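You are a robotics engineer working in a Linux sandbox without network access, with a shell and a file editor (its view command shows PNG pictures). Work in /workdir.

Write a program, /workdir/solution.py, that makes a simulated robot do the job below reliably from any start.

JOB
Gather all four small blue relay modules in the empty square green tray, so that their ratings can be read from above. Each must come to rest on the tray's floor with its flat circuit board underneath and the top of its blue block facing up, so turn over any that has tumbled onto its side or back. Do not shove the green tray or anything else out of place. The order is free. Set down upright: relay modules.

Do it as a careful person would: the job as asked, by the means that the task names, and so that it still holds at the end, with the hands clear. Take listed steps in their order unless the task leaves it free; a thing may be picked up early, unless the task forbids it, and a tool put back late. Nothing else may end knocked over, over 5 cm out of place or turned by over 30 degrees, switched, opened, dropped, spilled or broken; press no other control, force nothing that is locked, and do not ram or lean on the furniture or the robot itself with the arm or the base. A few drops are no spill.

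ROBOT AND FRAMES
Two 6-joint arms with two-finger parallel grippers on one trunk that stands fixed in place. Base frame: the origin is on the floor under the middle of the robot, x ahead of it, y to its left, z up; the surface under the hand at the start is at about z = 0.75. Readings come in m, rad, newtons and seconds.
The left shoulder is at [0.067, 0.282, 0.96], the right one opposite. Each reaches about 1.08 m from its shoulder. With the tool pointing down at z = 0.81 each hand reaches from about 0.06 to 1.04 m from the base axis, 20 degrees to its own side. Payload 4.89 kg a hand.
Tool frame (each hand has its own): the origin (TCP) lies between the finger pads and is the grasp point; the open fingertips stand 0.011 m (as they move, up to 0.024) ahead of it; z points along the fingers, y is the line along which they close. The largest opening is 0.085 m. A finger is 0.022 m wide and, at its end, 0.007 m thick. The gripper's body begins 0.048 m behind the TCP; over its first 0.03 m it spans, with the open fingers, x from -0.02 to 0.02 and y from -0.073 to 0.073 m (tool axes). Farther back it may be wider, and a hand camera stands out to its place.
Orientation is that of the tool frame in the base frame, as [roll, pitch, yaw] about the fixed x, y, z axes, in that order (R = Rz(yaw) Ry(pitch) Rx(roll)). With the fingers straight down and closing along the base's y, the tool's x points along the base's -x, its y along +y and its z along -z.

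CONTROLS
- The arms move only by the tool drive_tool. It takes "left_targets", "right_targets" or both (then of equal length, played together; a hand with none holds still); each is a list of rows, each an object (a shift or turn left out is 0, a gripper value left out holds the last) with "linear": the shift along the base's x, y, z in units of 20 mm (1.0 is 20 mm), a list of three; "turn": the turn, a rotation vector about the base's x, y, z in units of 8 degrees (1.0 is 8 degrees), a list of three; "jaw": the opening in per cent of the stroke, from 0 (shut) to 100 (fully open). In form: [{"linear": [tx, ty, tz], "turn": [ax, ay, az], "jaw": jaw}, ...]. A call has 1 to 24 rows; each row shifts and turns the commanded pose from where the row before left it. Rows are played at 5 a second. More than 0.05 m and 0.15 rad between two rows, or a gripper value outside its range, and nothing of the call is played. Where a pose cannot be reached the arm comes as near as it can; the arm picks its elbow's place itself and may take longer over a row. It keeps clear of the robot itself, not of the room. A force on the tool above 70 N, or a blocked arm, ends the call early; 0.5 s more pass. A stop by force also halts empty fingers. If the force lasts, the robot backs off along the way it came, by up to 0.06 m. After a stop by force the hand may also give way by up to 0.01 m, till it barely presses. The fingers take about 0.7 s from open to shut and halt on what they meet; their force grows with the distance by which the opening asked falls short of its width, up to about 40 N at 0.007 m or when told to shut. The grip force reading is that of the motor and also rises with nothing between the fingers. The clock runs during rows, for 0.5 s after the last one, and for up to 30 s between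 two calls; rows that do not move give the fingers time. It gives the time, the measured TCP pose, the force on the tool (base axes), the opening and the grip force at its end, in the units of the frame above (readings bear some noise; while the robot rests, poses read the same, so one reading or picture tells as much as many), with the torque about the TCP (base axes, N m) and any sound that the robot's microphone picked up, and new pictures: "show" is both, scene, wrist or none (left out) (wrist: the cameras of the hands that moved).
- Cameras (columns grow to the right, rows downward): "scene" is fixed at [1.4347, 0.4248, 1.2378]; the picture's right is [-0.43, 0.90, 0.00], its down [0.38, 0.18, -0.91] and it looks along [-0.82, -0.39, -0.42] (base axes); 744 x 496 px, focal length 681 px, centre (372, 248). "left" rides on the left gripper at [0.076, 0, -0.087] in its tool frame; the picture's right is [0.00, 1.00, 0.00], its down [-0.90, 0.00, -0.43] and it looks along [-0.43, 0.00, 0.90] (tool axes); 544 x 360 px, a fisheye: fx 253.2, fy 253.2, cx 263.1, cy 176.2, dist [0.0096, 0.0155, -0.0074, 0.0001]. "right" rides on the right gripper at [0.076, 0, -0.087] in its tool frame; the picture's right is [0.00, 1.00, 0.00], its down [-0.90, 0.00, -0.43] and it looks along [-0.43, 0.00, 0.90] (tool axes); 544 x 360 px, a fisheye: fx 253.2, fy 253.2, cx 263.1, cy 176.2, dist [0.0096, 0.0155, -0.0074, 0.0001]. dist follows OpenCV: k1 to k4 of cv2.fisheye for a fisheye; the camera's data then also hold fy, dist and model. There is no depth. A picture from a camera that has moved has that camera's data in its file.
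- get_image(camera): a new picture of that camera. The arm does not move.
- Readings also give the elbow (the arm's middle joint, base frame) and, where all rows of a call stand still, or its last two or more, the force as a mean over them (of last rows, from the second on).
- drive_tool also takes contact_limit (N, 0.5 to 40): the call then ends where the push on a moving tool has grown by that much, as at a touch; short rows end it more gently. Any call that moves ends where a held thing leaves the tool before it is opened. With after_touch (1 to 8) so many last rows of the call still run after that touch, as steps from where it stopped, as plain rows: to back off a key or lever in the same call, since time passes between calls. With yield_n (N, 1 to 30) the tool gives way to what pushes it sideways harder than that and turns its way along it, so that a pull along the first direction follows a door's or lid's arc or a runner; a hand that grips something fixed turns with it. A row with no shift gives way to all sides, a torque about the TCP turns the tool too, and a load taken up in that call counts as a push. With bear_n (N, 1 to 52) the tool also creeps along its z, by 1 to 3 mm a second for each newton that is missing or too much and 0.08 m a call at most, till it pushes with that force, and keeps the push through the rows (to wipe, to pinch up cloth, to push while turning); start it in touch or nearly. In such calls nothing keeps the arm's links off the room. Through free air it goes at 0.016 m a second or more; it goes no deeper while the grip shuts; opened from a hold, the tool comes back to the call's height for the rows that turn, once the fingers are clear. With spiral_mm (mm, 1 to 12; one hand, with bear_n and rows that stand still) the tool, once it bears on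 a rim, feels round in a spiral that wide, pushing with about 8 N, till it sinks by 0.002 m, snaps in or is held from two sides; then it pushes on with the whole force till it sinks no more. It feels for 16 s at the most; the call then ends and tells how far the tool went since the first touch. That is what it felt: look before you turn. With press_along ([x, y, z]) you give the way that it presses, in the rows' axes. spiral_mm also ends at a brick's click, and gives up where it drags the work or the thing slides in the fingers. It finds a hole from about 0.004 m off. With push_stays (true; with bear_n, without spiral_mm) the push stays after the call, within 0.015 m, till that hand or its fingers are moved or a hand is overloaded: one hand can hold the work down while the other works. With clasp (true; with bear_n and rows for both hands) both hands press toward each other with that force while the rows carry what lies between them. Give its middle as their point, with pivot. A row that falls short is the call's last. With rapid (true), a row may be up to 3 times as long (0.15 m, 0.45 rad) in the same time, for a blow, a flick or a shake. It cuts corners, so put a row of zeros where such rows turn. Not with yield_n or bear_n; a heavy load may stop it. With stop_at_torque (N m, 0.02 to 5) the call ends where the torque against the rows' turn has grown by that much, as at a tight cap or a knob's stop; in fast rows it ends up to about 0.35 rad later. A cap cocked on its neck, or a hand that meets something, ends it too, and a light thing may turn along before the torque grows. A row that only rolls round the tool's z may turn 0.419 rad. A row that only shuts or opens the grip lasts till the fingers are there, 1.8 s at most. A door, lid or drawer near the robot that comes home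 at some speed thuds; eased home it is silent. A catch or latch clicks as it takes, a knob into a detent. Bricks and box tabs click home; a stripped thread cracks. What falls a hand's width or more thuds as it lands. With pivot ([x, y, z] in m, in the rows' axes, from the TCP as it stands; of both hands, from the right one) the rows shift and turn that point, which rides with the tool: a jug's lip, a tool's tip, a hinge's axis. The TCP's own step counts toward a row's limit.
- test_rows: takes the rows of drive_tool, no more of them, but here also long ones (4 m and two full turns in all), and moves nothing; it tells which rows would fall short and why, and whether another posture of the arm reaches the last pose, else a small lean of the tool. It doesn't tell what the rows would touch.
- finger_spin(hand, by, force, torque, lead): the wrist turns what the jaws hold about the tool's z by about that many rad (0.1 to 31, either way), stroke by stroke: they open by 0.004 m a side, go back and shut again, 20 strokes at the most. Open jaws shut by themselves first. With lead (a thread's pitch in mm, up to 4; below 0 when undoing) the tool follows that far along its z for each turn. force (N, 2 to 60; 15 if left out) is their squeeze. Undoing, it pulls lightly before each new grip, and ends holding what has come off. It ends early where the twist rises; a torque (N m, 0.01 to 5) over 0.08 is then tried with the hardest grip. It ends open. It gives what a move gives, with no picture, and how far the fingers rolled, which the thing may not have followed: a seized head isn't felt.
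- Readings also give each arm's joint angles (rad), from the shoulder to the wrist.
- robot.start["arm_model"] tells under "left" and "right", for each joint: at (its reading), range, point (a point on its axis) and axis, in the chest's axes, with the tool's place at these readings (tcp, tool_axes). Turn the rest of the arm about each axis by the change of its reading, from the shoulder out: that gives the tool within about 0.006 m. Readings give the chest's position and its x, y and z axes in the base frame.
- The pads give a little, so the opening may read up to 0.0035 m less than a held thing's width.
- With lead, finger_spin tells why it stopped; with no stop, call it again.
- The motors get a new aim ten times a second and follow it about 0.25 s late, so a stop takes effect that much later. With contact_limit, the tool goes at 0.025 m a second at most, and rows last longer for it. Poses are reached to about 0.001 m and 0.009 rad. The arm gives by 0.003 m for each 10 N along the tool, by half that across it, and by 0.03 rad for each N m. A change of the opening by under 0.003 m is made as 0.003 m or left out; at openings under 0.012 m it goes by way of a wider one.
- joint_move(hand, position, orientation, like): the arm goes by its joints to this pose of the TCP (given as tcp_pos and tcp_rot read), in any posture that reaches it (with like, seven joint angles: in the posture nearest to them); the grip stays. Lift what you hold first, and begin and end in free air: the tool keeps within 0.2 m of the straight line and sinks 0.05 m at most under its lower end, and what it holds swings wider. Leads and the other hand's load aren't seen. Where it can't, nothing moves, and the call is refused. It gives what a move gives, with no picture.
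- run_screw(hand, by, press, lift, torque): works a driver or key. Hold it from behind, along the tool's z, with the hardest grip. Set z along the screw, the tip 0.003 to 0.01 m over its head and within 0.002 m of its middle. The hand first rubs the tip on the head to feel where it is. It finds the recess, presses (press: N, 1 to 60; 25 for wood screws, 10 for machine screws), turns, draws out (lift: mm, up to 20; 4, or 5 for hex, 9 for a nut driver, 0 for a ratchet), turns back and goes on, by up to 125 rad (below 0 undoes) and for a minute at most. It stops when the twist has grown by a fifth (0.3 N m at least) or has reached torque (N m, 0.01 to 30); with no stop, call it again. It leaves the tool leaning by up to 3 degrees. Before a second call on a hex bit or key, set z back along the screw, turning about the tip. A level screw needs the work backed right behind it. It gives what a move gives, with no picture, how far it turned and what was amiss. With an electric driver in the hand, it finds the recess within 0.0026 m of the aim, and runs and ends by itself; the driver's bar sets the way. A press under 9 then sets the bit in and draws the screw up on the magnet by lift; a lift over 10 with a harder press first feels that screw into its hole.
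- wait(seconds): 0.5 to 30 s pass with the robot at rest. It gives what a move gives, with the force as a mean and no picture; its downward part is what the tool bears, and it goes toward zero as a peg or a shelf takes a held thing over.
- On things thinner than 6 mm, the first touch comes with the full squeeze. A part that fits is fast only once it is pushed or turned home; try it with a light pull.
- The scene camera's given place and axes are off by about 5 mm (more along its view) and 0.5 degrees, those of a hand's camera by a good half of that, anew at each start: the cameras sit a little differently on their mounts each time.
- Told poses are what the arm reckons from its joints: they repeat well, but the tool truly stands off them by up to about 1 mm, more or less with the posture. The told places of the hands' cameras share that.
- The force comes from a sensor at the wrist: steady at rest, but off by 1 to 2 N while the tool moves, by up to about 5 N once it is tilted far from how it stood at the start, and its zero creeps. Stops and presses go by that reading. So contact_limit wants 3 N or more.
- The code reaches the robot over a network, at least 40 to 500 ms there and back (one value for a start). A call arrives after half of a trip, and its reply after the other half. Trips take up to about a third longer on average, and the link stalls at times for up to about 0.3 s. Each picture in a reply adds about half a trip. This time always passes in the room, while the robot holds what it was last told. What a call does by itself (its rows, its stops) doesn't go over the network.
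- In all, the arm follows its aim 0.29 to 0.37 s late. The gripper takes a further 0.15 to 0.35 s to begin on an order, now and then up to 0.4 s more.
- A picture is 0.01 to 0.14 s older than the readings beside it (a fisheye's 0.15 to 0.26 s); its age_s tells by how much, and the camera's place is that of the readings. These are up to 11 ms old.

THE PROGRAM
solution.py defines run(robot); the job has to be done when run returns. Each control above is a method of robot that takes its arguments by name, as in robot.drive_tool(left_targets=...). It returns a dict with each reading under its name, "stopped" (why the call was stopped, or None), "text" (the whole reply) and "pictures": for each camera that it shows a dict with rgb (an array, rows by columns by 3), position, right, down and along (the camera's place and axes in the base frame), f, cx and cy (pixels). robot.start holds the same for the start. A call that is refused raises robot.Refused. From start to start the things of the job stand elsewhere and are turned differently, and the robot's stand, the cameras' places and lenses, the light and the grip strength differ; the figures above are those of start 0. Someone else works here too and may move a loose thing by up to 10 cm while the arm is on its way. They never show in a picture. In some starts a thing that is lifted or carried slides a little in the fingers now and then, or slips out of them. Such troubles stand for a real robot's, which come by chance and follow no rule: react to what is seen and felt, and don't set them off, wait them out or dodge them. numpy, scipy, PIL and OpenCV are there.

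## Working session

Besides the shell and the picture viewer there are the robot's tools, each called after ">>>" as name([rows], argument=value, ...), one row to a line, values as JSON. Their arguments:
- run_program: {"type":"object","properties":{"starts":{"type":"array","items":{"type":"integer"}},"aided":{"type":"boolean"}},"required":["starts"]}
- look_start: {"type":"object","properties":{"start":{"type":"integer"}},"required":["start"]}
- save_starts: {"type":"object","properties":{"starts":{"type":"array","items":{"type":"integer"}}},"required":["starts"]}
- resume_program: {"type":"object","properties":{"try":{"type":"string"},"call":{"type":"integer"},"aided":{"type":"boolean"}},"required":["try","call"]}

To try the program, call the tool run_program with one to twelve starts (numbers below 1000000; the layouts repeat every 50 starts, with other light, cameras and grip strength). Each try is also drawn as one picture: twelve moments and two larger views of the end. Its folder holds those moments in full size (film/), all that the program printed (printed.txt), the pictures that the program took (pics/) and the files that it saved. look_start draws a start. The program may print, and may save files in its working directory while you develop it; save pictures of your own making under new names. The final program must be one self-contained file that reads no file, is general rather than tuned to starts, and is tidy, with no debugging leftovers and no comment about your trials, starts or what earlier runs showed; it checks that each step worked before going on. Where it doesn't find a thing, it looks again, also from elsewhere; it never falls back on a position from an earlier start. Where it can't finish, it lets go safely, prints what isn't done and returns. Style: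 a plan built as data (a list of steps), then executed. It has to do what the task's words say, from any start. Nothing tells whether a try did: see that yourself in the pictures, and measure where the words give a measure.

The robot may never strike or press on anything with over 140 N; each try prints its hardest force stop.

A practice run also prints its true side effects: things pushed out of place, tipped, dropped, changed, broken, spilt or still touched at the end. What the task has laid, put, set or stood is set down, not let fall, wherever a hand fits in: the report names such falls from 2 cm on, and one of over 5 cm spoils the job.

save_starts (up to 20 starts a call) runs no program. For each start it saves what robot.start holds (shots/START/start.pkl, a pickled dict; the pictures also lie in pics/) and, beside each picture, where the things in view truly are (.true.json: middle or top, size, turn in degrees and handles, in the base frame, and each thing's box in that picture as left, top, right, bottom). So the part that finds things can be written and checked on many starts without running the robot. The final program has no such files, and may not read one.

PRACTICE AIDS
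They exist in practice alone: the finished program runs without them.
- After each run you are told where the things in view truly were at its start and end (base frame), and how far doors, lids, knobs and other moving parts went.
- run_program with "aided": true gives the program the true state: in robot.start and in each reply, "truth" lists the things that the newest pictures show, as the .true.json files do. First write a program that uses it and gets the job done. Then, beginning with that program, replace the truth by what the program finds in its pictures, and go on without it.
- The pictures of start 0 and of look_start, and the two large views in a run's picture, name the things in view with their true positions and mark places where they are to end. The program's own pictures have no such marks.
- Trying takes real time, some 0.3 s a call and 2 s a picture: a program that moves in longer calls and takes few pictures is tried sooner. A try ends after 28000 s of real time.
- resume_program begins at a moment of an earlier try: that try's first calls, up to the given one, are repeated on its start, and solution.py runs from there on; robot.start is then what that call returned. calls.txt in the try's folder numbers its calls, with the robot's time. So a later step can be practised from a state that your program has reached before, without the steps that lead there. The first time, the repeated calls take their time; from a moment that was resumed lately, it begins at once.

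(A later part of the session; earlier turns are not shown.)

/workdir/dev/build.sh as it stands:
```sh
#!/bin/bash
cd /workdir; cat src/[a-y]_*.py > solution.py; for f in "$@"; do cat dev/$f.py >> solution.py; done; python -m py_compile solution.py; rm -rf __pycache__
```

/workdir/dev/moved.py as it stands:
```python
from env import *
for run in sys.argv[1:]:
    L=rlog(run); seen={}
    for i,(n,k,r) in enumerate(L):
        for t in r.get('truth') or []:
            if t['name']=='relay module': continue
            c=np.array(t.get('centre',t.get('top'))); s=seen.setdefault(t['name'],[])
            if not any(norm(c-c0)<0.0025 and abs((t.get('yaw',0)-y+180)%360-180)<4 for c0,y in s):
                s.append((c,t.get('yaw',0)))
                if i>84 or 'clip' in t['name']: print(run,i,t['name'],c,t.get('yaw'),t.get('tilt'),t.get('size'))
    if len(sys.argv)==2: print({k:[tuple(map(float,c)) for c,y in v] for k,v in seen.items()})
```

```bash
cd /workdir; cat src/h_*.py
```

```text
# ---------------------------------------------------------------------------- plans

MODULE_COUNT = 4
MAX_PLANS, MAX_SURVEYS = 100, 6
HOVER = 28 * MM
TOUCH_N, DRAG_N = 4.0, 2.0
SURVEY_HEIGHT, LOOK_HEIGHT = TABLE + 0.23, TABLE + 0.14
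OTHER_HAND = dict(zip(HANDS, HANDS[::-1]))


def inspecting(hand, place):
    """Like every plan, a list of steps: each is the name of a method of Job, and its arguments."""
    return [("park", OTHER_HAND[hand]),
            ("inspect", hand, place)]


def picking(hand, module, grip):
    return [("park", OTHER_HAND[hand]),
            ("travel", hand, (module @ grip.tool).shifted(HOVER * Z), grip.opening),
            ("centre_over_module", hand, module, grip),
            ("lower", hand),
            ("close", hand, module, grip),
            ("draw_out", hand),
            ("lift", hand)]


def placing(hand, goal):
    return [("park", OTHER_HAND[hand]),
            ("carry", hand, goal),
            ("centre_over_goal", hand, goal),
            ("set_down", hand),
            ("release", hand),
            ("lift", hand),
            ("inspect", hand, goal.p)]


def sliding(hand, module, press, goal):
    return [("park", OTHER_HAND[hand]),
            ("travel", hand, (module @ press.tool).shifted(HOVER * Z), 30 * MM),
            ("centre_over_module", hand, module, press),
            ("open", hand, 0),
            ("touch", hand),
            ("drag", hand, goal.p - module.p),
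            ("lift", hand),
            ("inspect", hand, goal.p)]


def finishing(loaded_hands):
    letting_go = [(action, hand) for hand in loaded_hands for action in ("sink", "release", "lift")]
    return letting_go + [("park", hand) for hand in HANDS]


def pulled_into_reach(hand, tools):
    """The poses, shifted toward the shoulder together until the arm reaches them all."""
    inward = unit((SHOULDERS[hand] - tools[0].p) * (1, 1, 0))
    while max(posture_at(hand, tool).stretch for tool in tools) > UPPER_ARM + FOREARM - 10 * MM:
        tools = [tool.shifted(5 * MM * inward) for tool in tools]
    return tools


def survey_stops(facing):
    """Poses for both hands that zigzag along three lanes, the cameras looking inward (1) or outward (-1)."""
    stops = []
    for lane, y in enumerate((0.2, 0.02, -0.16)):
        for k, x in enumerate(np.linspace(0.44, 0.86, 7)[::(-1) ** lane]):
            tools = [Pose(np.array([x, y + 0.27 * side + 0.025 * (-1) ** k, SURVEY_HEIGHT]),
                          turn(Z, -side * facing * np.pi / 2) @ POINTING_DOWN) for side in (1, -1)]
            stops.append({hand: pulled_into_reach(hand, [tool])[0] for hand, tool in zip(HANDS, tools)})
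    return stops


def raised_to(tool, height):
    return tool.shifted(max(height - tool.p[2], 0) * Z)


# ---------------------------------------------------------------------------- what is known

class Bench:
    """What has been seen and learnt of the things on the table."""

    def __init__(self):
        self.tray = self.first_tray = None
        self.modules = []  # the poses of those that aren't held
        self.inspected = []  # the poses that come from a close look
        self.placed = []  # the poses in which a module was set down
        self.decoys = []  # places where a close look showed no module
        self.blocked = []  # tool poses on the way to which the hand met something
        self.obstacles = np.zeros((0, 3))
        self.bare = np.zeros(MAP_SIZE[::-1], bool)

    def others(self, module):
        return [other for other in self.modules if other is not module]

    def map_from(self, views, anew):
        """Map all that stands on the table, other than the tray and the modules."""
        tops = [TopView(view) for view in views]
        if anew:
            self.obstacles, self.bare = np.zeros((0, 3)), bare_table(tops)
        self.obstacles = np.vstack([self.obstacles, stereo_points(tops)])
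        for module in self.modules:
            self.obstacles = self.obstacles[~within(module, MODULE, (8 if anew else 4.5) * MM, self.obstacles)]
        if self.tray:
            self.obstacles = self.obstacles[~within(self.tray, TRAY * (1, 1, 3), 8 * MM, self.obstacles)]

    def heights(self, without=None):
        walls = self.tray(TRAY_WALLS) if self.tray else []
        return HeightMap(self.obstacles, [*boxes_of(self.others(without)), *walls])

    def update_tray(self, tray):
        """Keep the slots as they were; at first they point to the farther shoulder. Tells if the tray moved."""
        far = max(SHOULDERS.values(), key=lambda shoulder: norm(shoulder - tray.p))
        old, way = self.tray, self.tray.R[:, 1] if self.tray else tray.p - far
        R = max((turn(Z, k * np.pi / 2) @ tray.R for k in range(4)), key=lambda R: R[:, 1] @ way)
        tray = Pose(tray.p, R)
        moved = old is not None and not old.near(tray, 14 * MM, 5)
        if moved:
            self.modules = [tray @ old.inverse() @ pose if self.in_tray(pose.p) else pose for pose in self.modules]
        self.tray, self.first_tray = tray, self.first_tray or tray
        return moved

    def revise(self, views, place, count):
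        """Replace what was known of the modules around a place by what close views show, up to that count in all."""
        def close_by(module):
            return norm((module.p - place)[:2]) < 0.045 or self.in_tray(place) and self.in_tray(module.p)

        hints = [module.p for module in self.modules if close_by(module)]
        self.modules = [module for module in self.modules if not close_by(module)]
        found = find_modules(views, self.modules, count - len(self.modules), self.tray, self.decoys, hints)
        for module, match in found.items():
            if not close_by(module):
                self.modules.append(module)
            elif match > GOOD_MATCH or self.in_tray(module.p):
                self.modules.append(module)
                self.inspected.append(module)
        self.decoys += [hint for hint in hints if all(norm(hint - module.p) > 0.025 for module in self.modules)]

    def in_tray(self, point):
        return over_tray(self.tray, point)

    def seated(self, module):
        """Whether a module stands upright on the tray's floor."""
        local = self.tray.inverse() @ module
        return (tilt(local.R) < 8 and underside(local) < TRAY_FLOOR + 4 * MM
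                and abs(local(MODULE_CORNERS)[:, :2]).max() < TRAY_INSIDE + 3 * MM)

    def as_placed(self, module):
        return any(module.near(pose, 8 * MM, 20) for pose in self.placed)

    def settled(self, module):
        """Whether a module is seated where it leaves room for the others."""
        local = self.tray.inverse() @ module
        in_slot = norm((local.p - SLOTS)[:, :2]).min() < 5 * MM and abs(local.R[1, 1]) > 0.98
        return self.seated(module) and (in_slot or self.as_placed(module))

    def goals(self, heights, place, below=np.inf):
        """Where a module can go from a place: the tray, or the table in ways that leave less work than that."""
        on_table = table_goals(heights, self.bare, [place, self.tray.p])
        goals = tray_goals(heights, self.tray) + [goal for goal in on_table if work_left(goal.pose.R) < below]
        return sorted(goals, key=lambda goal: goal.cost)

    def best_step(self, modules):
        """The move or slide of one of these modules that gains the most, with its cost less that gain."""
        moves, tray_stays = [], self.tray.near(self.first_tray, 20 * MM, 12)  # a slide can take the tray along
        for module in modules:
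            heights, stray, work = self.heights(without=module), self.in_tray(module.p), work_left(module.R)
            goals = self.goals(heights, module.p, work if self.as_placed(module) and not stray else np.inf)
            for search in (best_move, best_slide) if stray and tray_stays else (best_move,):
                move = search(heights, module, goals, self.blocked)
                moves += [move._replace(cost=move.cost - work - 6 * stray)] if move else []
        return min(moves, key=lambda move: move.cost, default=None)

    def next_move(self):
        """A module that has tumbled in the tray comes first; if it is hemmed in, its neighbour has to make room."""
        tumbled = [module for module in self.modules if self.in_tray(module.p) and not self.seated(module)]
        move = self.best_step(tumbled or itertools.filterfalse(self.settled, self.modules))
        if tumbled and (move is None or move.cost > 14) and any(map(self.seated, self.modules)):
            neighbour = min(filter(self.seated, self.modules), key=lambda module: norm(module.p - tumbled[0].p))
            heights = self.heights(without=neighbour)
            return best_move(heights, neighbour, table_goals(heights, self.bare, [self.tray.p]), self.blocked) or move
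        return move


# ---------------------------------------------------------------------------- doing the job

class Job:
    """Makes one plan after another from what is known, and executes their steps."""

    def __init__(self, robot):
        self.arms, self.bench = Arms(robot), Bench()
        self.mounts = {}  # each camera's offset from its told place
        self.held = {}  # for a loaded hand, the module's pose in its tool frame
        self.doubts = []  # a hand and a place that it should look at
        self.surveys, self.tray_lost = 0, True

    def missing(self):
        return MODULE_COUNT - len(self.bench.modules) - len(self.held)

    def gathered(self):
        bench = self.bench
        return 0 if self.tray_lost else sum(bench.seated(m) and m in bench.inspected for m in bench.modules)

    def next_plan(self):
        """The steps to take next; none if the job is done or nothing more can be done."""
        bench = self.bench
        if self.doubts:
            return inspecting(*self.doubts.pop())
        if (self.tray_lost or self.missing()) and self.surveys < MAX_SURVEYS:
            return [("survey",)]
        if self.tray_lost or self.gathered() == MODULE_COUNT:
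            return []
        for hand, held in self.held.items():
            heights, opening = bench.heights(), self.arms.opening(hand) + RELEASE_GAP
            goals = bench.goals(heights, self.arms.tool(hand).p)
            goal = best_goal(heights, hand, held, opening, goals, bench.blocked)
            return placing(hand, goal.pose) if goal else []
        for module in bench.modules:
            if bench.in_tray(module.p) and module not in bench.inspected:
                return inspecting(min(HANDS, key=lambda hand: norm(SHOULDERS[hand] - module.p)), module.p)
        move = bench.next_move()
        if move is None:
            return []
        if move.module not in bench.inspected:
            return inspecting(move.hand, move.module.p)
        if move.grip.width == 0:
            return sliding(move.hand, move.module, move.grip, move.goal)
        return picking(move.hand, move.module, move.grip) + placing(move.hand, move.goal)

    def execute(self, plan):
        """Take the steps in turn, until one of them doesn't work out."""
        for action, *arguments in plan:
            try:
                getattr(self, action)(*arguments)
            except Setback as setback:
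                print(f"{action}: {setback}")
                return

    # Looking

    def view(self, hand):
        return self.mounted(self.arms.look(hand)[0])

    def mounted(self, view):
        view.mount(self.mounts[view.hand], self.held[view.hand](1.3 * MODULE) if view.hand in self.held else ())
        return view

    def survey(self):
        """Sweep both cameras over the table and map it anew, from other angles than the last time."""
        arms, bench, views = self.arms, self.bench, []
        self.surveys += 1
        for hand in HANDS:
            self.go(hand, raised_to(arms.aims[hand], SURVEY_HEIGHT))
            self.open(hand, WIDE_OPEN)
        for stop in survey_stops(facing=1 if self.surveys % 2 else -1):
            arms.follow({hand: line(hand, arms.aims[hand], tool) for hand, tool in stop.items()})
            views += arms.look(*HANDS)
        self.mounts = self.mounts or {hand: mount_offset([v for v in views if v.hand == hand]) for hand in HANDS}
        views = [self.mounted(view) for view in views]
        bench.modules = [module for module in bench.modules if bench.in_tray(module.p)]
        self.locate_tray(views)
        bench.modules += find_modules(views, bench.modules, self.missing(), bench.tray, bench.decoys)
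        bench.map_from(views, anew=True)

    def locate_tray(self, views):
        tray = find_tray(views)
        self.tray_lost = tray is None
        return tray is not None and not self.bench.update_tray(tray)

    def look_around(self, hand, place):
        """Four close views of a place, from as low as the things around it allow."""
        aim, heights = self.arms.aims[hand], self.bench.heights()
        roll = np.copysign(np.pi / 2, posture_at(hand, aim).roll(aim.R))
        over = Posture(hand, np.r_[place[:2], LOOK_HEIGHT], -Z).tool(roll)
        square = np.array([[20, 55, 0], [20, -55, 0], [-60, -55, 0], [-60, 55, 0]]) * MM
        stops = pulled_into_reach(hand, [Pose(corner, over.R) for corner in over(square)])
        round_trip = [tool for a, b in zip(stops, stops[1:] + stops[:1]) for tool in line(hand, a, b)]
        height = max(self.clear_height(heights, hand, tool, WIDE_OPEN) for tool in round_trip) + 0.01
        stops = pulled_into_reach(hand, [raised_to(stop, height) for stop in stops])
        self.travel(hand, stops[0], WIDE_OPEN)
        views = []
        for stop in stops:
            self.go(hand, stop)
            views.append(self.view(hand))
        return views

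    def inspect(self, hand, place):
        """Look closely at a place, and believe what shows there."""
        bench = self.bench
        at_tray = bench.in_tray(place)
        place = bench.tray.p if at_tray else place
        views = self.look_around(hand, place)
        if at_tray and not self.locate_tray(views):
            raise Setback("the tray is no longer where it was")
        bench.revise(views, place, MODULE_COUNT - len(self.held))
        bench.map_from(views, anew=False)

    # Moving

    def clear_height(self, heights, hand, tool, opening):
        """The lowest height of the TCP at which the arm and its load keep well clear of everything."""
        points = arm_points(hand, tool, self.arms.opening(hand)) + arm_points(hand, tool, opening)
        if hand in self.held:
            points.append((tool @ self.held[hand])(MODULE_POINTS))
        return tool.p[2] + heights.rise_to_clear(np.vstack(points))

    def follow(self, hand, path, **options):
        """Lead a hand along a path; only a move with a contact limit may end early."""
        if all(self.arms.aims[hand].near(tool, 0.3 * MM, 0.3) for tool in path):
            return
        stopped = self.arms.follow({hand: path}, **options)
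        if hand not in self.held and "held thing" in (stopped or ""):  # a loss that the robot noticed late
            stopped = self.arms.follow({hand: path}, **options)
        if hand in self.held and stopped:
            self.arms.set_jaw(hand, 0)
        if hand in self.held and self.arms.opening(hand) < 8 * MM:
            self.doubts.append((hand, (self.arms.tool(hand) @ self.held.pop(hand)).p))
            raise Setback("the module slipped out of the fingers")
        if stopped and not options:
            raise Setback(stopped)

    def go(self, hand, goal, step=0.04, **options):
        self.follow(hand, line(hand, self.arms.aims[hand], goal, step), **options)

    def feel_to(self, hand, goal, step):
        """Go to a pose, stopping at a touch. Returns how far above it the hand ends."""
        self.go(hand, goal, step, contact_limit=TOUCH_N)
        return self.arms.aims[hand].p[2] - goal.p[2]

    def back_off(self, hand, goal, reason):
        self.bench.blocked.append(goal)
        self.doubts.append((hand, goal.p))
        self.lift(hand)
        raise Setback(reason)

    def open(self, hand, opening):
        if hand not in self.held and abs(self.arms.opening(hand) - opening) > 1.5 * MM:
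            self.arms.set_jaw(hand, opening)

    def travel(self, hand, goal, opening):
        """Go up, across and down to a pose, feeling the way down where room is scarce. A load is carried low."""
        heights, start = self.bench.heights(), self.arms.aims[hand]
        step, climb, spare = (0.02, 0.02, 0.005) if hand in self.held else (0.04, 0, 0.03)
        path = [start, *line(hand, start, goal, step)]
        clear = np.array([self.clear_height(heights, hand, tool, opening) for tool in path])
        path = [raised_to(tool, spare + (clear - climb * abs(np.arange(len(path)) - row)).max())
                for row, tool in enumerate(path)]
        self.go(hand, path[0])
        self.open(hand, opening)
        self.follow(hand, path[1:])
        self.go(hand, raised_to(goal, clear[-1]))
        if self.feel_to(hand, goal, 4 * MM) > 5 * MM:
            self.back_off(hand, goal.shifted(-HOVER * Z), "the hand met something on its way down")

    def park(self, hand):
        place = SHOULDERS[hand] * (1, 1.4, 1) + (0.32, 0, 0.06)
        if norm(self.arms.aims[hand].p - place) > 0.02:
            self.travel(hand, Posture(hand, place, -Z).tool(0), WIDE_OPEN)

    def lift(self, hand):
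        self.go(hand, self.arms.aims[hand].shifted(HOVER * Z), 8 * MM)

    # Picking

    def centre_over_module(self, hand, module, grip):
        patches = module_patches([self.view(hand)], module.p, self.bench.others(module), self.bench.tray)
        seen, match = track(patches, MODULE, module)
        if match < POOR_MATCH or not seen.near(module, 10 * MM, 8):
            self.back_off(hand, module @ grip.tool, "the module doesn't show where it was")
        self.go(hand, (seen @ grip.tool).shifted(HOVER * Z))

    def lower(self, hand):
        goal = self.arms.aims[hand].shifted(-HOVER * Z)
        if self.feel_to(hand, goal, 2.5 * MM) > 2.5 * MM:
            self.back_off(hand, goal, "the fingers met something before they were around the module")

    def close(self, hand, module, grip):
        self.arms.set_jaw(hand, 0)
        if not 0.7 * grip.width < self.arms.opening(hand) < grip.width + 3.5 * MM:
            self.open(hand, grip.opening)
            self.back_off(hand, module @ grip.tool, "the fingers didn't close to the module's width")
        self.bench.modules.remove(module)
        self.held[hand] = grip.tool.inverse()

    def draw_out(self, hand):
        aim = self.arms.aims[hand]
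        shift = way_out(self.bench.heights(), hand, aim, self.held[hand], self.arms.opening(hand))
        self.feel_to(hand, aim.shifted(shift), 3 * MM)

    # Sliding

    def touch(self, hand):
        """Lower the shut fingers until they meet the module's top, at about the height at which it was seen."""
        goal = self.arms.aims[hand].shifted(-HOVER * Z)
        self.bench.blocked.append(goal)  # should the module not follow, another way will be tried
        if not MM < self.feel_to(hand, goal.shifted(-8 * MM * Z), 1.5 * MM) < 14 * MM:
            self.back_off(hand, goal, "the fingertips didn't meet the module's top")

    def drag(self, hand, shift):
        """Twist to and fro on the way: a module that is kept slipping doesn't take the light tray along."""
        rows = np.arange(1, round(norm(shift) / (0.5 * MM)) + 1)
        twists = np.c_[np.outer(rows / rows[-1], shift), np.outer(0.22 * np.sin(rows * np.pi / 4), Z)]
        self.follow(hand, [self.arms.aims[hand].nudged(twist) for twist in twists], bear_n=DRAG_N)

    # Placing

    def carry(self, hand, goal):
        self.travel(hand, (goal @ self.held[hand].inverse()).shifted(HOVER * Z), self.arms.opening(hand))

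    def centre_over_goal(self, hand, goal):
        bench = self.bench
        if bench.in_tray(goal.p):
            seen, match = track(tray_patches([self.view(hand)], bench.tray.p), TRAY, bench.tray)
            if match < GOOD_MATCH or not seen.near(bench.tray, 14 * MM, 5):
                self.back_off(hand, goal @ self.held[hand].inverse(), "the tray doesn't show where it was")
            goal = seen @ bench.tray.inverse() @ goal
        self.go(hand, (goal @ self.held[hand].inverse()).shifted(HOVER * Z))

    def set_down(self, hand):
        """Lower the module until it touches, which it must not do too early."""
        goal = self.arms.aims[hand].shifted(-HOVER * Z)
        if self.feel_to(hand, goal.shifted(-7 * MM * Z), 1.5 * MM) > 18 * MM:
            self.back_off(hand, goal, "the module met something above its place")

    def sink(self, hand):
        """Lower the load onto whatever lies under it."""
        aim = self.arms.aims[hand]
        self.feel_to(hand, aim.shifted((TABLE - aim.p[2]) * Z), 3 * MM)

    def release(self, hand):
        pose = self.arms.tool(hand) @ self.held.pop(hand)
        self.open(hand, self.arms.opening(hand) + RELEASE_GAP)
        self.bench.modules.append(pose)
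        self.bench.placed.append(pose)


def run(robot):
    job = Job(robot)
    for _ in range(MAX_PLANS):
        plan = job.next_plan()
        if not plan:
            break
        job.execute(plan)
    job.execute(finishing(job.held))
    left = MODULE_COUNT - job.gathered()
    if job.tray_lost:
        print("Not done: the green tray wasn't found.")
    elif left:
        print(f"Not done: {left} of the relay modules aren't upright in the tray; {job.missing()} weren't found.")
    else:
        print("All four relay modules stand upright in the tray.")
```

```bash
cd /workdir/dev; export OMP_NUM_THREADS=1; grep -c '' ../runs/019_start*/notes.txt; grep '!!' ../runs/019_start*/notes.txt | cut -c1-200; python moved.py 019_start203 019_start204 019_start206 019_start208 019_start210 019_start213 2>&1 | tail -30; cat drop.py
```

```text
../runs/019_start203/notes.txt:114
../runs/019_start204/notes.txt:149
../runs/019_start206/notes.txt:123
../runs/019_start208/notes.txt:116
../runs/019_start210/notes.txt:115
../runs/019_start213/notes.txt:128
../runs/019_start204/notes.txt: 110   169 !! centre_over_module: the module doesn't show where it was
../runs/019_start204/notes.txt: 155   252 !! set_down: the module slipped out of the fingers
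../runs/019_start206/notes.txt: 106   160 !! centre_over_module: the module doesn't show where it was
../runs/019_start213/notes.txt: 115   192 !! carry: the module slipped out of the fingers
019_start208 136 controller board [ 0.568 -0.583  0.757] 5.0 90 [0.053, 0.015, 0.073]
019_start210 29 paper clip [ 0.826 -0.202  0.75 ] -135.0 0 [0.061, 0.008, 0.001]
019_start210 85 brass ball [0.969 0.106 0.759] -135.0 0 [0.014, 0.014, 0.014]
019_start210 85 spare steel ball [0.99  0.127 0.759] -135.0 0 [0.014, 0.014, 0.014]
019_start210 85 ball tray [0.99  0.106 0.76 ] -135.0 0 [0.066, 0.066, 0.02]
019_start210 137 soldering iron cord [1.051 0.328 0.757] None None None
019_start210 137 heat dial [1.105 0.25  0.834] None None None
019_start210 140 soldering station power switch [1.12  0.305 0.786] None None None
019_start210 140 soldering station heater switch [1.142 0.289 0.829] None None None
019_start210 140 soldering station [1.138 0.241 0.787] -135.0 0 [0.11, 0.132, 0.075]
019_start210 140 soldering iron rest [1.047 0.163 0.775] -135.0 0 [0.06, 0.15, 0.051]
019_start210 151 fume fan switch [1.243 0.398 0.78 ] None None None
019_start210 230 speckled track curve [ 0.589 -0.689  0.787] -135.0 0 [0.108, 0.252, 0.074]
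019_start210 230 jumper pin [ 0.652 -0.573  0.77 ] 5.0 90 [0.005, 0.013, 0.004]
019_start210 230 jumper pin [ 0.652 -0.583  0.769] 5.0 90 [0.005, 0.013, 0.004]
019_start210 230 jumper pin [ 0.652 -0.568  0.77 ] 5.0 90 [0.004, 0.013, 0.004]
019_start210 230 jumper pin [ 0.652 -0.563  0.77 ] 5.0 90 [0.003, 0.013, 0.004]
019_start210 271 large steel ball [ 0.977 -0.364  0.759] -135.0 0 [0.018, 0.018, 0.018]
019_start210 274 cross-head screwdriver [1.082 0.001 0.764] 67.0 15 [0.175, 0.03, 0.03]
019_start210 316 controller board [ 0.674 -0.548  0.757] 5.0 90 [0.053, 0.015, 0.073]
019_start213 13 paper clip [ 0.756 -0.202  0.75 ] -135.0 0 [0.061, 0.008, 0.001]
019_start213 85 small steel ball [0.94  0.106 0.757] -135.0 0 [0.01, 0.01, 0.01]
019_start213 178 jumper pin [ 0.581 -0.573  0.77 ] 5.0 90 [0.005, 0.013, 0.004]
019_start213 178 jumper pin [ 0.582 -0.583  0.769] 5.0 90 [0.005, 0.013, 0.004]
019_start213 178 jumper pin [ 0.581 -0.568  0.77 ] 5.0 90 [0.004, 0.013, 0.004]
019_start213 184 jumper pin [ 0.582 -0.577  0.769] 5.0 90 [0.004, 0.014, 0.005]
019_start213 225 jumper pin [ 0.581 -0.563  0.77 ] 5.0 90 [0.003, 0.013, 0.004]
019_start213 278 straight track piece [ 0.619 -0.767  0.781] -10.0 0 [0.043, 0.058, 0.063]
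019_start213 278 breadboard [ 0.68  -0.58   0.754] -81.0 0 [0.082, 0.054, 0.009]
019_start213 278 jumper wire [ 0.724 -0.58   0.801] None None None

# ---- development: let modules fall over the tray
_drops=[]; _cg=Job.centre_over_goal; _LIMIT=1500; MAX_SURVEYS=3
def _cg2(s,h,goal):
    b=s.bench; n=sum(b.in_tray(m.p) for m in b.modules)
    if b.in_tray(goal.p) and n>=1 and _drops.count(n)<(1 if n<3 else 2):
        _drops.append(n); rng=np.random.default_rng(int(_R.t*1000))
        tgt=[m for m in b.modules if b.in_tray(m.p)][rng.integers(n)].p
        p=np.r_[0.75*tgt[:2]+0.25*b.tray.p[:2]+rng.normal(0,0.008,2),TABLE+0.055]
        a=s.arms.aims[h]; r=posture_at(h,a).roll(a.R)
        R=turn(Z,np.sign(r)*rng.uniform(0,1.2))@(a@s.held[h]).R
        s.go(h,a.shifted(0.02*Z)); s.go(h,Pose(p,R)@s.held[h].inverse())
        s.arms.set_jaw(h,s.arms.opening(h)+0.015); _L('DROP %d'%n); s.go(h,s.arms.aims[h].shifted(0.03*Z))
        s.doubts.append((h,p)); del s.held[h]; raise Setback('test drop')
    _cg(s,h,goal)
Job.centre_over_goal=_cg2
```

```bash
cd /workdir/dev; cat moved.py; cat traym.py; cat trace.py
```

```text
from env import *
for run in sys.argv[1:]:
    L=rlog(run); seen={}
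    for i,(n,k,r) in enumerate(L):
        for t in r.get('truth') or []:
            if t['name']=='relay module': continue
            c=np.array(t.get('centre',t.get('top'))); s=seen.setdefault(t['name'],[])
            if not any(norm(c-c0)<0.0025 and abs((t.get('yaw',0)-y+180)%360-180)<4 for c0,y in s):
                s.append((c,t.get('yaw',0)))
                if i>84 or 'clip' in t['name']: print(run,i,t['name'],c,t.get('yaw'),t.get('tilt'),t.get('size'))
    if len(sys.argv)==2: print({k:[tuple(map(float,c)) for c,y in v] for k,v in seen.items()})
from env import *
for run in sys.argv[1:]:
    last=None
    for i,(n,k,r) in enumerate(rlog(run)):
        for t in r.get('truth') or []:
            if t['name']=='pin tray' and 'centre' in t:
                cur=np.r_[t['centre'][:2],t['yaw']]
                if last is not None and (norm(cur[:2]-last[:2])>0.0015 or abs(cur[2]-last[2])>1): print(run,li,'->',i,((cur-last)*(1000,1000,1)).round(1))
                last=cur; li=i

# ---- development trace
def _L(s): _LOG.append('%4d %5.0f %s'%(len(_R.log)-1,_R.t,s))
def _truth(pose):
    for n,k,r in _R.log[::-1]:
        if r.get('truth'):
            ts=[t for t in r['truth'] if t['name']=='relay module']
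            if not ts: return ''
            t=min(ts,key=lambda t:norm(pose.p-t['centre']))
            return ' err %s yaw %.0f tilt %.0f'%(((pose.p-t['centre'])*1000).round(1),t['yaw'],t['tilt'])
    return ''
def _wrap(name,fmt):
    f=globals()[name]
    def g(*a,**k):
        r=f(*a,**k); _L('   '+name+' '+fmt(r,*a,**k)); return r
    globals()[name]=g
_wrap('module_at',lambda r,*a:'none' if r[0] is None else '%s m %.2f'%(_p(r[0]),r[1])+_truth(r[0]))
_wrap('track',lambda r,v,sh,p,*a:'%s d %s %.1fdeg m %.2f'%('tray' if sh is TRAY else 'mod',((r[0].p-p.p)*1000).round(1),np.degrees(norm(turn_between(p.R,r[0].R))),r[1])+(' '+_p(r[0]) if sh is TRAY else _truth(r[0])))
_wrap('mount_offset',lambda r,*a:str((r*1000).round(1)))
_nm=Bench.next_move
def _nm2(s):
    m=_nm(s); _L('MOVE '+_mv(m,s.tray)); return m
Bench.next_move=_nm2
def _step(name):
    f=getattr(Job,name)
    def g(s,*a):
        try: f(s,*a)
        except Setback as e: _L('!! %s: %s'%(name,e)); raise
        if a: _L('%s %s tcp %s w %.1f F %s %s'%(name,a[0],s.arms.tool(a[0]).p.round(4),s.arms.opening(a[0])*1000,s.arms.reply[a[0]+'_contact_force'],'stop' if s.arms.reply['stopped'] else ''))
        if name in('survey','inspect'):
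            b=s.bench
            if b.tray: _pickle.dump((b.obstacles.astype(np.float32),np.packbits(b.bare),[(m.p,m.R) for m in b.modules],(b.tray.p,b.tray.R)),open('world%d.pkl'%(len(_R.log)-1),'wb'))
    setattr(Job,name,g)
for _n in ('survey','inspect','centre_over_module','lower','close','draw_out','carry','centre_over_goal','set_down','release','touch','drag'): _step(_n)
_fd=Job.feel_to
def _fd2(s,h,g,step):
    d=s.arms.aims[h].p[2]-g.p[2]; r=_fd(s,h,g,step)
    if d>0.002: _L('   feel %.1f -> %.1f'%(d*1000,r*1000))
    return r
Job.feel_to=_fd2
_np=Job.next_plan
_LIMIT=1400
def _np2(s):
    if _R.t>_LIMIT: _L('time limit'); return []
    return _np(s)
Job.next_plan=_np2
```

```bash
cd /workdir/dev; ./build.sh desc trace drop rec; wc -l ../solution.py
```

```text
1620 ../solution.py
```

>>> run_program(starts=[217,218,219,201,209], aided=true)

```text
start 217: the program ran to its end; ended at 1353 s after 731 calls; force stops 0; side effects: none; picture: runs/020_start217/film.png
truly, at the start (base frame, m): relay module middle [0.877, -0.212, 0.762], turned -51.0 degrees; pin tray top [0.7, 0.177, 0.752], turned -135.0 degrees; relay module middle [0.642, 0.046, 0.758], turned -139.0 degrees; relay module middle [0.778, 0.326, 0.759], turned 168.0 degrees; relay module middle [0.685, 0.015, 0.759], turned 56.0 degrees; pulse dial middle [0.639, -0.13, 0.805], turned to -60.0 degrees (shut -120.0, open 120.0); fuse carrier middle [0.672, -0.177, 0.813], turned -135.0 degrees; fire button middle [0.663, -0.093, 0.797], slid to -0.0 (shut 0.0, open 0.002); auto switch middle [0.688, -0.068, 0.8], turned to 8.0 degrees (shut 8.0, open -8.0); pin tray middle [0.7, 0.177, 0.76], turned -135.0 degrees; coil driver middle [0.689, -0.109, 0.781],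 turned -135.0 degrees; arm switch middle [0.712, -0.044, 0.8], turned to 8.0 degrees (shut 8.0, open -8.0); driver power plug middle [0.762, -0.091, 0.817], turned -135.0 degrees; pliers handle middle [0.642, -0.268, 0.755], turned to 0.0 degrees (shut 0.0, open 30.0); long-nose pliers middle [0.61, -0.28, 0.755], turned 139.0 degrees; usb cable middle [0.696, -0.319, 0.782]
truly, at the end (base frame, m): relay module middle [0.698, 0.148, 0.761], turned 135.0 degrees; pin tray top [0.701, 0.177, 0.752], turned -135.0 degrees; relay module middle [0.703, 0.204, 0.761], turned -45.0 degrees; relay module middle [0.672, 0.173, 0.761], turned 135.0 degrees; relay module middle [0.733, 0.185, 0.761], turned 131.0 degrees; coil lead middle [0.519, -0.531, 0.796]; steel ball middle [0.549, -0.578, 0.798], turned -135.0 degrees; taped coil middle [0.553, -0.554, 0.789], turned -98.0 degrees; speckled track curve middle [0.589, -0.689, 0.787], turned -135.0 degrees; sensor wire middle [0.496, -0.358, 0.754]; sensor wire middle [0.504, -0.357, 0.755]; charcoal track curve middle [0.631, -0.436, 0.783], turned -135.0 degrees; jumper wire middle [0.692, -0.569, 0.796]; coil lead middle [0.524, -0.345, 0.754]; coil lead middle [0.513, -0.337, 0.752]; jumper wire middle [0.704, -0.587, 0.799]
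truly, parts that move: pulse dial turns from -120 (shut) to 120 (open) degrees: -60 at the start, -60 to -60 on the way, -60 at the end; fire button slides from 0 (shut) to 2 (open) mm: -0 at the start, -0 to -0 on the way, -0 at the end; auto switch turns from 8 (shut) to -8 (open) degrees: 8 at the start, 8 to 8 on the way, 8 at the end; arm switch turns from 8 (shut) to -8 (open) degrees: 8 at the start, 8 to 8 on the way, 8 at the end; pliers handle turns from 0 (shut) to 30 (open) degrees: 0 at the start, 0 to 0 on the way, 0 at the end; volts dial turns from -120 (shut) to 120 (open) degrees: 0 at the start, 0 to 0 on the way, 0 at the end; supply power switch turns from 8 (shut) to -8 (open) degrees: 8 at the start, 8 to 8 on the way, 8 at the end; front long box flap turns from 0 (shut) to 190 (open) degrees: 229 at the start, 229 to 229 on the way, 229 at the end
carry: the module slipped out of the fingers
centre_over_goal: test drop
carry: the module slipped out of the fingers
centre_over_goal: test drop
centre_over_goal: test drop
centre_over_goal: test drop
All four relay modules stand upright in the tray.

start 218: the program ran to its end; ended at 1508 s after 777 calls; force stops 0; side effects: none; picture: runs/020_start218/film.png
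truly, at the start (base frame, m): relay module middle [0.841, -0.248, 0.762], turned -51.0 degrees; pin tray top [0.665, 0.141, 0.752], turned -135.0 degrees; relay module middle [0.606, 0.011, 0.758], turned -139.0 degrees; relay module middle [0.846, 0.228, 0.759], turned 118.0 degrees; relay module middle [0.417, -0.035, 0.759], turned -100.0 degrees; fuse carrier middle [0.637, -0.213, 0.813], turned -135.0 degrees; pulse dial middle [0.604, -0.165, 0.805], turned to -60.0 degrees (shut -120.0, open 120.0); long-nose pliers middle [0.575, -0.315, 0.755], turned 139.0 degrees; pliers handle middle [0.607, -0.303, 0.755], turned to 0.0 degrees (shut 0.0, open 30.0); usb cable middle [0.661, -0.354, 0.782]; fire button middle [0.628, -0.129, 0.797], slid to -0.0 (shut 0.0, open 0.002); coil lead middle [0.489, -0.38, 0.754]; coil lead middle [0.478, -0.373, 0.752]; two-pin connector middle [0.642, -0.346, 0.752], turned -136.0 degrees; pin tray middle [0.665, 0.141, 0.76], turned -135.0 degrees; coil driver middle [0.654, -0.145, 0.781], turned -135.0 degrees
truly, at the end (base frame, m): relay module middle [0.668, 0.17, 0.761], turned 132.0 degrees; pin tray top [0.665, 0.142, 0.752], turned -135.0 degrees; relay module middle [0.663, 0.113, 0.761], turned 135.0 degrees; relay module middle [0.707, 0.138, 0.761], turned 145.0 degrees; relay module middle [0.629, 0.14, 0.761], turned -37.0 degrees; coil lead middle [0.483, -0.566, 0.796]; steel ball middle [0.514, -0.614, 0.798], turned -135.0 degrees; taped coil middle [0.517, -0.59, 0.789], turned -98.0 degrees; speckled track curve middle [0.554, -0.724, 0.787], turned -135.0 degrees; sensor wire middle [0.46, -0.393, 0.754]; sensor wire middle [0.468, -0.393, 0.755]; charcoal track curve middle [0.596, -0.471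, 0.783], turned -135.0 degrees; coil lead middle [0.489, -0.38, 0.754]; jumper wire middle [0.656, -0.605, 0.796]; coil lead middle [0.478, -0.373, 0.752]; jumper wire middle [0.669, -0.622, 0.799]
truly, parts that move: pulse dial turns from -120 (shut) to 120 (open) degrees: -60 at the start, -60 to -60 on the way, -60 at the end; pliers handle turns from 0 (shut) to 30 (open) degrees: 0 at the start, 0 to 0 on the way, 0 at the end; fire button slides from 0 (shut) to 2 (open) mm: -0 at the start, -0 to -0 on the way, -0 at the end; auto switch turns from 8 (shut) to -8 (open) degrees: 8 at the start, 8 to 8 on the way, 8 at the end; arm switch turns from 8 (shut) to -8 (open) degrees: 8 at the start, 8 to 8 on the way, 8 at the end; volts dial turns from -120 (shut) to 120 (open) degrees: 0 at the start, 0 to 0 on the way, 0 at the end; supply power switch turns from 8 (shut) to -8 (open) degrees: 8 at the start, 8 to 8 on the way, 8 at the end; front long box flap turns from 0 (shut) to 190 (open) degrees: 229 at the start, 229 to 229 on the way, 229 at the end
centre_over_module: the module doesn't show where it was
centre_over_goal: test drop
centre_over_goal: test drop
centre_over_goal: test drop
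centre_over_goal: test drop
All four relay modules stand upright in the tray.

start 219: the program ran to its end; ended at 1350 s after 760 calls; force stops 0; side effects: none; picture: runs/020_start219/film.png
truly, at the start (base frame, m): relay module middle [0.877, -0.283, 0.762], turned -51.0 degrees; pin tray top [0.7, 0.106, 0.752], turned -135.0 degrees; relay module middle [0.642, -0.025, 0.758], turned -139.0 degrees; relay module middle [1.005, 0.31, 0.759], turned -118.0 degrees; relay module middle [0.426, -0.111, 0.759], turned 86.0 degrees; fuse carrier middle [0.673, -0.248, 0.813], turned -135.0 degrees; pulse dial middle [0.639, -0.201, 0.805], turned to -60.0 degrees (shut -120.0, open 120.0); fire button middle [0.663, -0.164, 0.797], slid to -0.0 (shut 0.0, open 0.002); auto switch middle [0.688, -0.139, 0.8], turned to 8.0 degrees (shut 8.0, open -8.0); coil driver middle [0.689, -0.18, 0.781], turned -135.0 degrees; driver power plug middle [0.762, -0.162, 0.817], turned -135.0 degrees; arm switch middle [0.712, -0.115, 0.8], turned to 8.0 degrees (shut 8.0, open -8.0); pliers handle middle [0.642, -0.339, 0.755], turned to 0.0 degrees (shut 0.0, open 30.0); long-nose pliers middle [0.61, -0.351, 0.755], turned 139.0 degrees; usb cable middle [0.696, -0.389, 0.782]; two-pin connector middle [0.677, -0.381, 0.752], turned -136.0 degrees
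truly, at the end (base frame, m): relay module middle [0.696, 0.148, 0.761], turned -47.0 degrees; pin tray top [0.701, 0.107, 0.752], turned -135.0 degrees; relay module middle [0.698, 0.078, 0.761], turned -45.0 degrees; relay module middle [0.708, 0.131, 0.761], turned 133.0 degrees; relay module middle [0.671, 0.104, 0.761], turned 135.0 degrees; taped coil middle [0.553, -0.625, 0.789], turned -98.0 degrees; sensor wire middle [0.496, -0.428, 0.754]; sensor wire middle [0.617, -0.646, 0.792]; sensor wire middle [0.504, -0.428, 0.755]; sensor wire middle [0.616, -0.659, 0.791]; coil lead middle [0.525, -0.415, 0.754]; coil lead middle [0.513, -0.408, 0.752]; charcoal track curve middle [0.631, -0.507, 0.783], turned -135.0 degrees; speckled track curve middle [0.589, -0.759, 0.787], turned -135.0 degrees; jumper wire middle [0.692, -0.64, 0.796]; usb plug middle [0.669, -0.565, 0.759], turned 5.0 degrees
truly, parts that move: pulse dial turns from -120 (shut) to 120 (open) degrees: -60 at the start, -60 to -60 on the way, -60 at the end; fire button slides from 0 (shut) to 2 (open) mm: -0 at the start, -0 to -0 on the way, -0 at the end; auto switch turns from 8 (shut) to -8 (open) degrees: 8 at the start, 8 to 8 on the way, 8 at the end; arm switch turns from 8 (shut) to -8 (open) degrees: 8 at the start, 8 to 8 on the way, 8 at the end; pliers handle turns from 0 (shut) to 30 (open) degrees: 0 at the start, 0 to 0 on the way, 0 at the end; volts dial turns from -120 (shut) to 120 (open) degrees: 0 at the start, 0 to 0 on the way, 0 at the end; supply power switch turns from 8 (shut) to -8 (open) degrees: 8 at the start, 8 to 8 on the way, 8 at the end; front long box flap turns from 0 (shut) to 190 (open) degrees: 229 at the start, 229 to 229 on the way, 229 at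 the end
centre_over_goal: test drop
carry: the module slipped out of the fingers
carry: the module slipped out of the fingers
carry: the module slipped out of the fingers
lift: the module slipped out of the fingers
centre_over_goal: test drop
centre_over_goal: test drop
centre_over_goal: test drop
All four relay modules stand upright in the tray.

start 201: the program ran to its end; ended at 1520 s after 789 calls; force stops 0; side effects: relay tipped; picture: runs/020_start201/film.png
truly, at the start (base frame, m): relay module middle [0.876, -0.283, 0.762], turned -51.0 degrees; pin tray top [0.7, 0.106, 0.752], turned -135.0 degrees; relay module middle [0.64, -0.038, 0.758], turned 155.0 degrees; relay module middle [0.702, 0.264, 0.759], turned 167.0 degrees; relay module middle [0.661, -0.067, 0.759], turned 31.0 degrees; fuse carrier middle [0.672, -0.248, 0.813], turned -135.0 degrees; usb cable middle [0.696, -0.389, 0.782]; pulse dial middle [0.639, -0.201, 0.805], turned to -60.0 degrees (shut -120.0, open 120.0); coil lead middle [0.751, -0.509, 0.818]; pliers handle middle [0.642, -0.339, 0.755], turned to 0.0 degrees (shut 0.0, open 30.0); long-nose pliers middle [0.61, -0.351, 0.755], turned 139.0 degrees; sensor wire middle [0.764, -0.394, 0.773]; sensor wire middle [0.768, -0.392, 0.773]; pin tray middle [0.7, 0.106, 0.76], turned -135.0 degrees; bright copper coil middle [0.757, -0.47, 0.789], turned -11.0 degrees; charcoal track curve middle [0.631, -0.507, 0.783], turned -135.0 degrees
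truly, at the end (base frame, m): relay module middle [0.735, 0.109, 0.761], turned -34.0 degrees; pin tray top [0.7, 0.105, 0.752], turned -135.0 degrees; relay module middle [0.699, 0.075, 0.761], turned 136.0 degrees; relay module middle [0.707, 0.134, 0.761], turned 135.0 degrees; relay module middle [0.72, -0.037, 0.758], turned 0.0 degrees; coil lead middle [0.519, -0.602, 0.796]; steel ball middle [0.549, -0.649, 0.798], turned -135.0 degrees; taped coil middle [0.552, -0.625, 0.789], turned -98.0 degrees; sensor wire middle [0.496, -0.428, 0.754]; sensor wire middle [0.504, -0.428, 0.755]; coil lead middle [0.524, -0.415, 0.754]; coil lead middle [0.513, -0.408, 0.752]; charcoal track curve middle [0.631, -0.507, 0.783], turned -135.0 degrees; speckled track curve middle [0.589, -0.759, 0.787], turned -135.0 degrees; usb plug middle [0.669, -0.565, 0.759], turned 5.0 degrees; controller board middle [0.674, -0.619, 0.757], turned 5.0 degrees
truly, parts that move: pulse dial turns from -120 (shut) to 120 (open) degrees: -60 at the start, -60 to -60 on the way, -60 at the end; pliers handle turns from 0 (shut) to 30 (open) degrees: 0 at the start, 0 to 0 on the way, 0 at the end; fire button slides from 0 (shut) to 2 (open) mm: -0 at the start, -0 to -0 on the way, -0 at the end; auto switch turns from 8 (shut) to -8 (open) degrees: 8 at the start, 8 to 8 on the way, 8 at the end; arm switch turns from 8 (shut) to -8 (open) degrees: 8 at the start, 8 to 8 on the way, 8 at the end; volts dial turns from -120 (shut) to 120 (open) degrees: 0 at the start, 0 to 0 on the way, -0 at the end; supply power switch turns from 8 (shut) to -8 (open) degrees: 8 at the start, 8 to 8 on the way, 8 at the end; front long box flap turns from 0 (shut) to 190 (open) degrees: 229 at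 the start, 229 to 229 on the way, 229 at the end
centre_over_goal: test drop
centre_over_goal: test drop
centre_over_goal: test drop
travel: the hand met something on its way down
travel: the hand met something on its way down
travel: the hand met something on its way down
travel: the hand met something on its way down
travel: the hand met something on its way down
travel: the hand met something on its way down
travel: the hand met something on its way down
travel: the hand met something on its way down
travel: the hand met something on its way down
Not done: 1 of the relay modules aren't upright in the tray; 0 weren't found.

start 209: the program ran to its end; ended at 1441 s after 876 calls; force stops 0; side effects: none; picture: runs/020_start209/film.png
truly, at the start (base frame, m): relay module middle [0.876, -0.283, 0.762], turned -51.0 degrees; pin tray top [0.7, 0.106, 0.752], turned -135.0 degrees; relay module middle [0.649, -0.009, 0.758], turned 161.0 degrees; relay module middle [0.757, 0.002, 0.759], turned 95.0 degrees; relay module middle [0.493, -0.142, 0.759], turned 109.0 degrees; fuse carrier middle [0.672, -0.248, 0.813], turned -135.0 degrees; pulse dial middle [0.639, -0.201, 0.805], turned to -60.0 degrees (shut -120.0, open 120.0); fire button middle [0.663, -0.164, 0.797], slid to -0.0 (shut 0.0, open 0.002); pliers handle middle [0.642, -0.339, 0.755], turned to 0.0 degrees (shut 0.0, open 30.0); auto switch middle [0.688, -0.139, 0.8], turned to 8.0 degrees (shut 8.0, open -8.0); long-nose pliers middle [0.61, -0.351, 0.755], turned 139.0 degrees; coil driver middle [0.689, -0.18, 0.781], turned -135.0 degrees; usb cable middle [0.696, -0.389, 0.782]; driver power plug middle [0.762, -0.162, 0.817], turned -135.0 degrees; coil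 lead middle [0.513, -0.408, 0.752]; coil lead middle [0.524, -0.415, 0.754]
truly, at the end (base frame, m): relay module middle [0.698, 0.078, 0.761], turned -45.0 degrees; pin tray top [0.703, 0.106, 0.752], turned -136.0 degrees; relay module middle [0.706, 0.138, 0.761], turned -48.0 degrees; relay module middle [0.732, 0.11, 0.761], turned 134.0 degrees; relay module middle [0.669, 0.105, 0.761], turned 143.0 degrees; taped coil middle [0.552, -0.625, 0.789], turned -98.0 degrees; sensor wire middle [0.496, -0.428, 0.754]; sensor wire middle [0.504, -0.428, 0.755]; coil lead middle [0.524, -0.415, 0.754]; coil lead middle [0.513, -0.408, 0.752]; charcoal track curve middle [0.631, -0.507, 0.783], turned -135.0 degrees; speckled track curve middle [0.589, -0.759, 0.787], turned -135.0 degrees; usb plug middle [0.669, -0.565, 0.759], turned 5.0 degrees; controller board middle [0.674, -0.619, 0.757], turned 5.0 degrees; long-nose pliers middle [0.61, -0.351, 0.755], turned 139.0 degrees; coil lead middle [0.751, -0.509, 0.818]
truly, parts that move: pulse dial turns from -120 (shut) to 120 (open) degrees: -60 at the start, -60 to -60 on the way, -60 at the end; fire button slides from 0 (shut) to 2 (open) mm: -0 at the start, -0 to -0 on the way, -0 at the end; pliers handle turns from 0 (shut) to 30 (open) degrees: 0 at the start, 0 to 0 on the way, 0 at the end; auto switch turns from 8 (shut) to -8 (open) degrees: 8 at the start, 8 to 8 on the way, 8 at the end; arm switch turns from 8 (shut) to -8 (open) degrees: 8 at the start, 8 to 8 on the way, 8 at the end; volts dial turns from -120 (shut) to 120 (open) degrees: 0 at the start, 0 to 0 on the way, 0 at the end; supply power switch turns from 8 (shut) to -8 (open) degrees: 8 at the start, 8 to 8 on the way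, 8 at the end; front long box flap turns from 0 (shut) to 190 (open) degrees: 229 at the start, 229 to 229 on the way, 229 at the end
centre_over_goal: test drop
centre_over_goal: test drop
centre_over_module: the module doesn't show where it was
centre_over_goal: test drop
centre_over_goal: test drop
All four relay modules stand upright in the tray.
```

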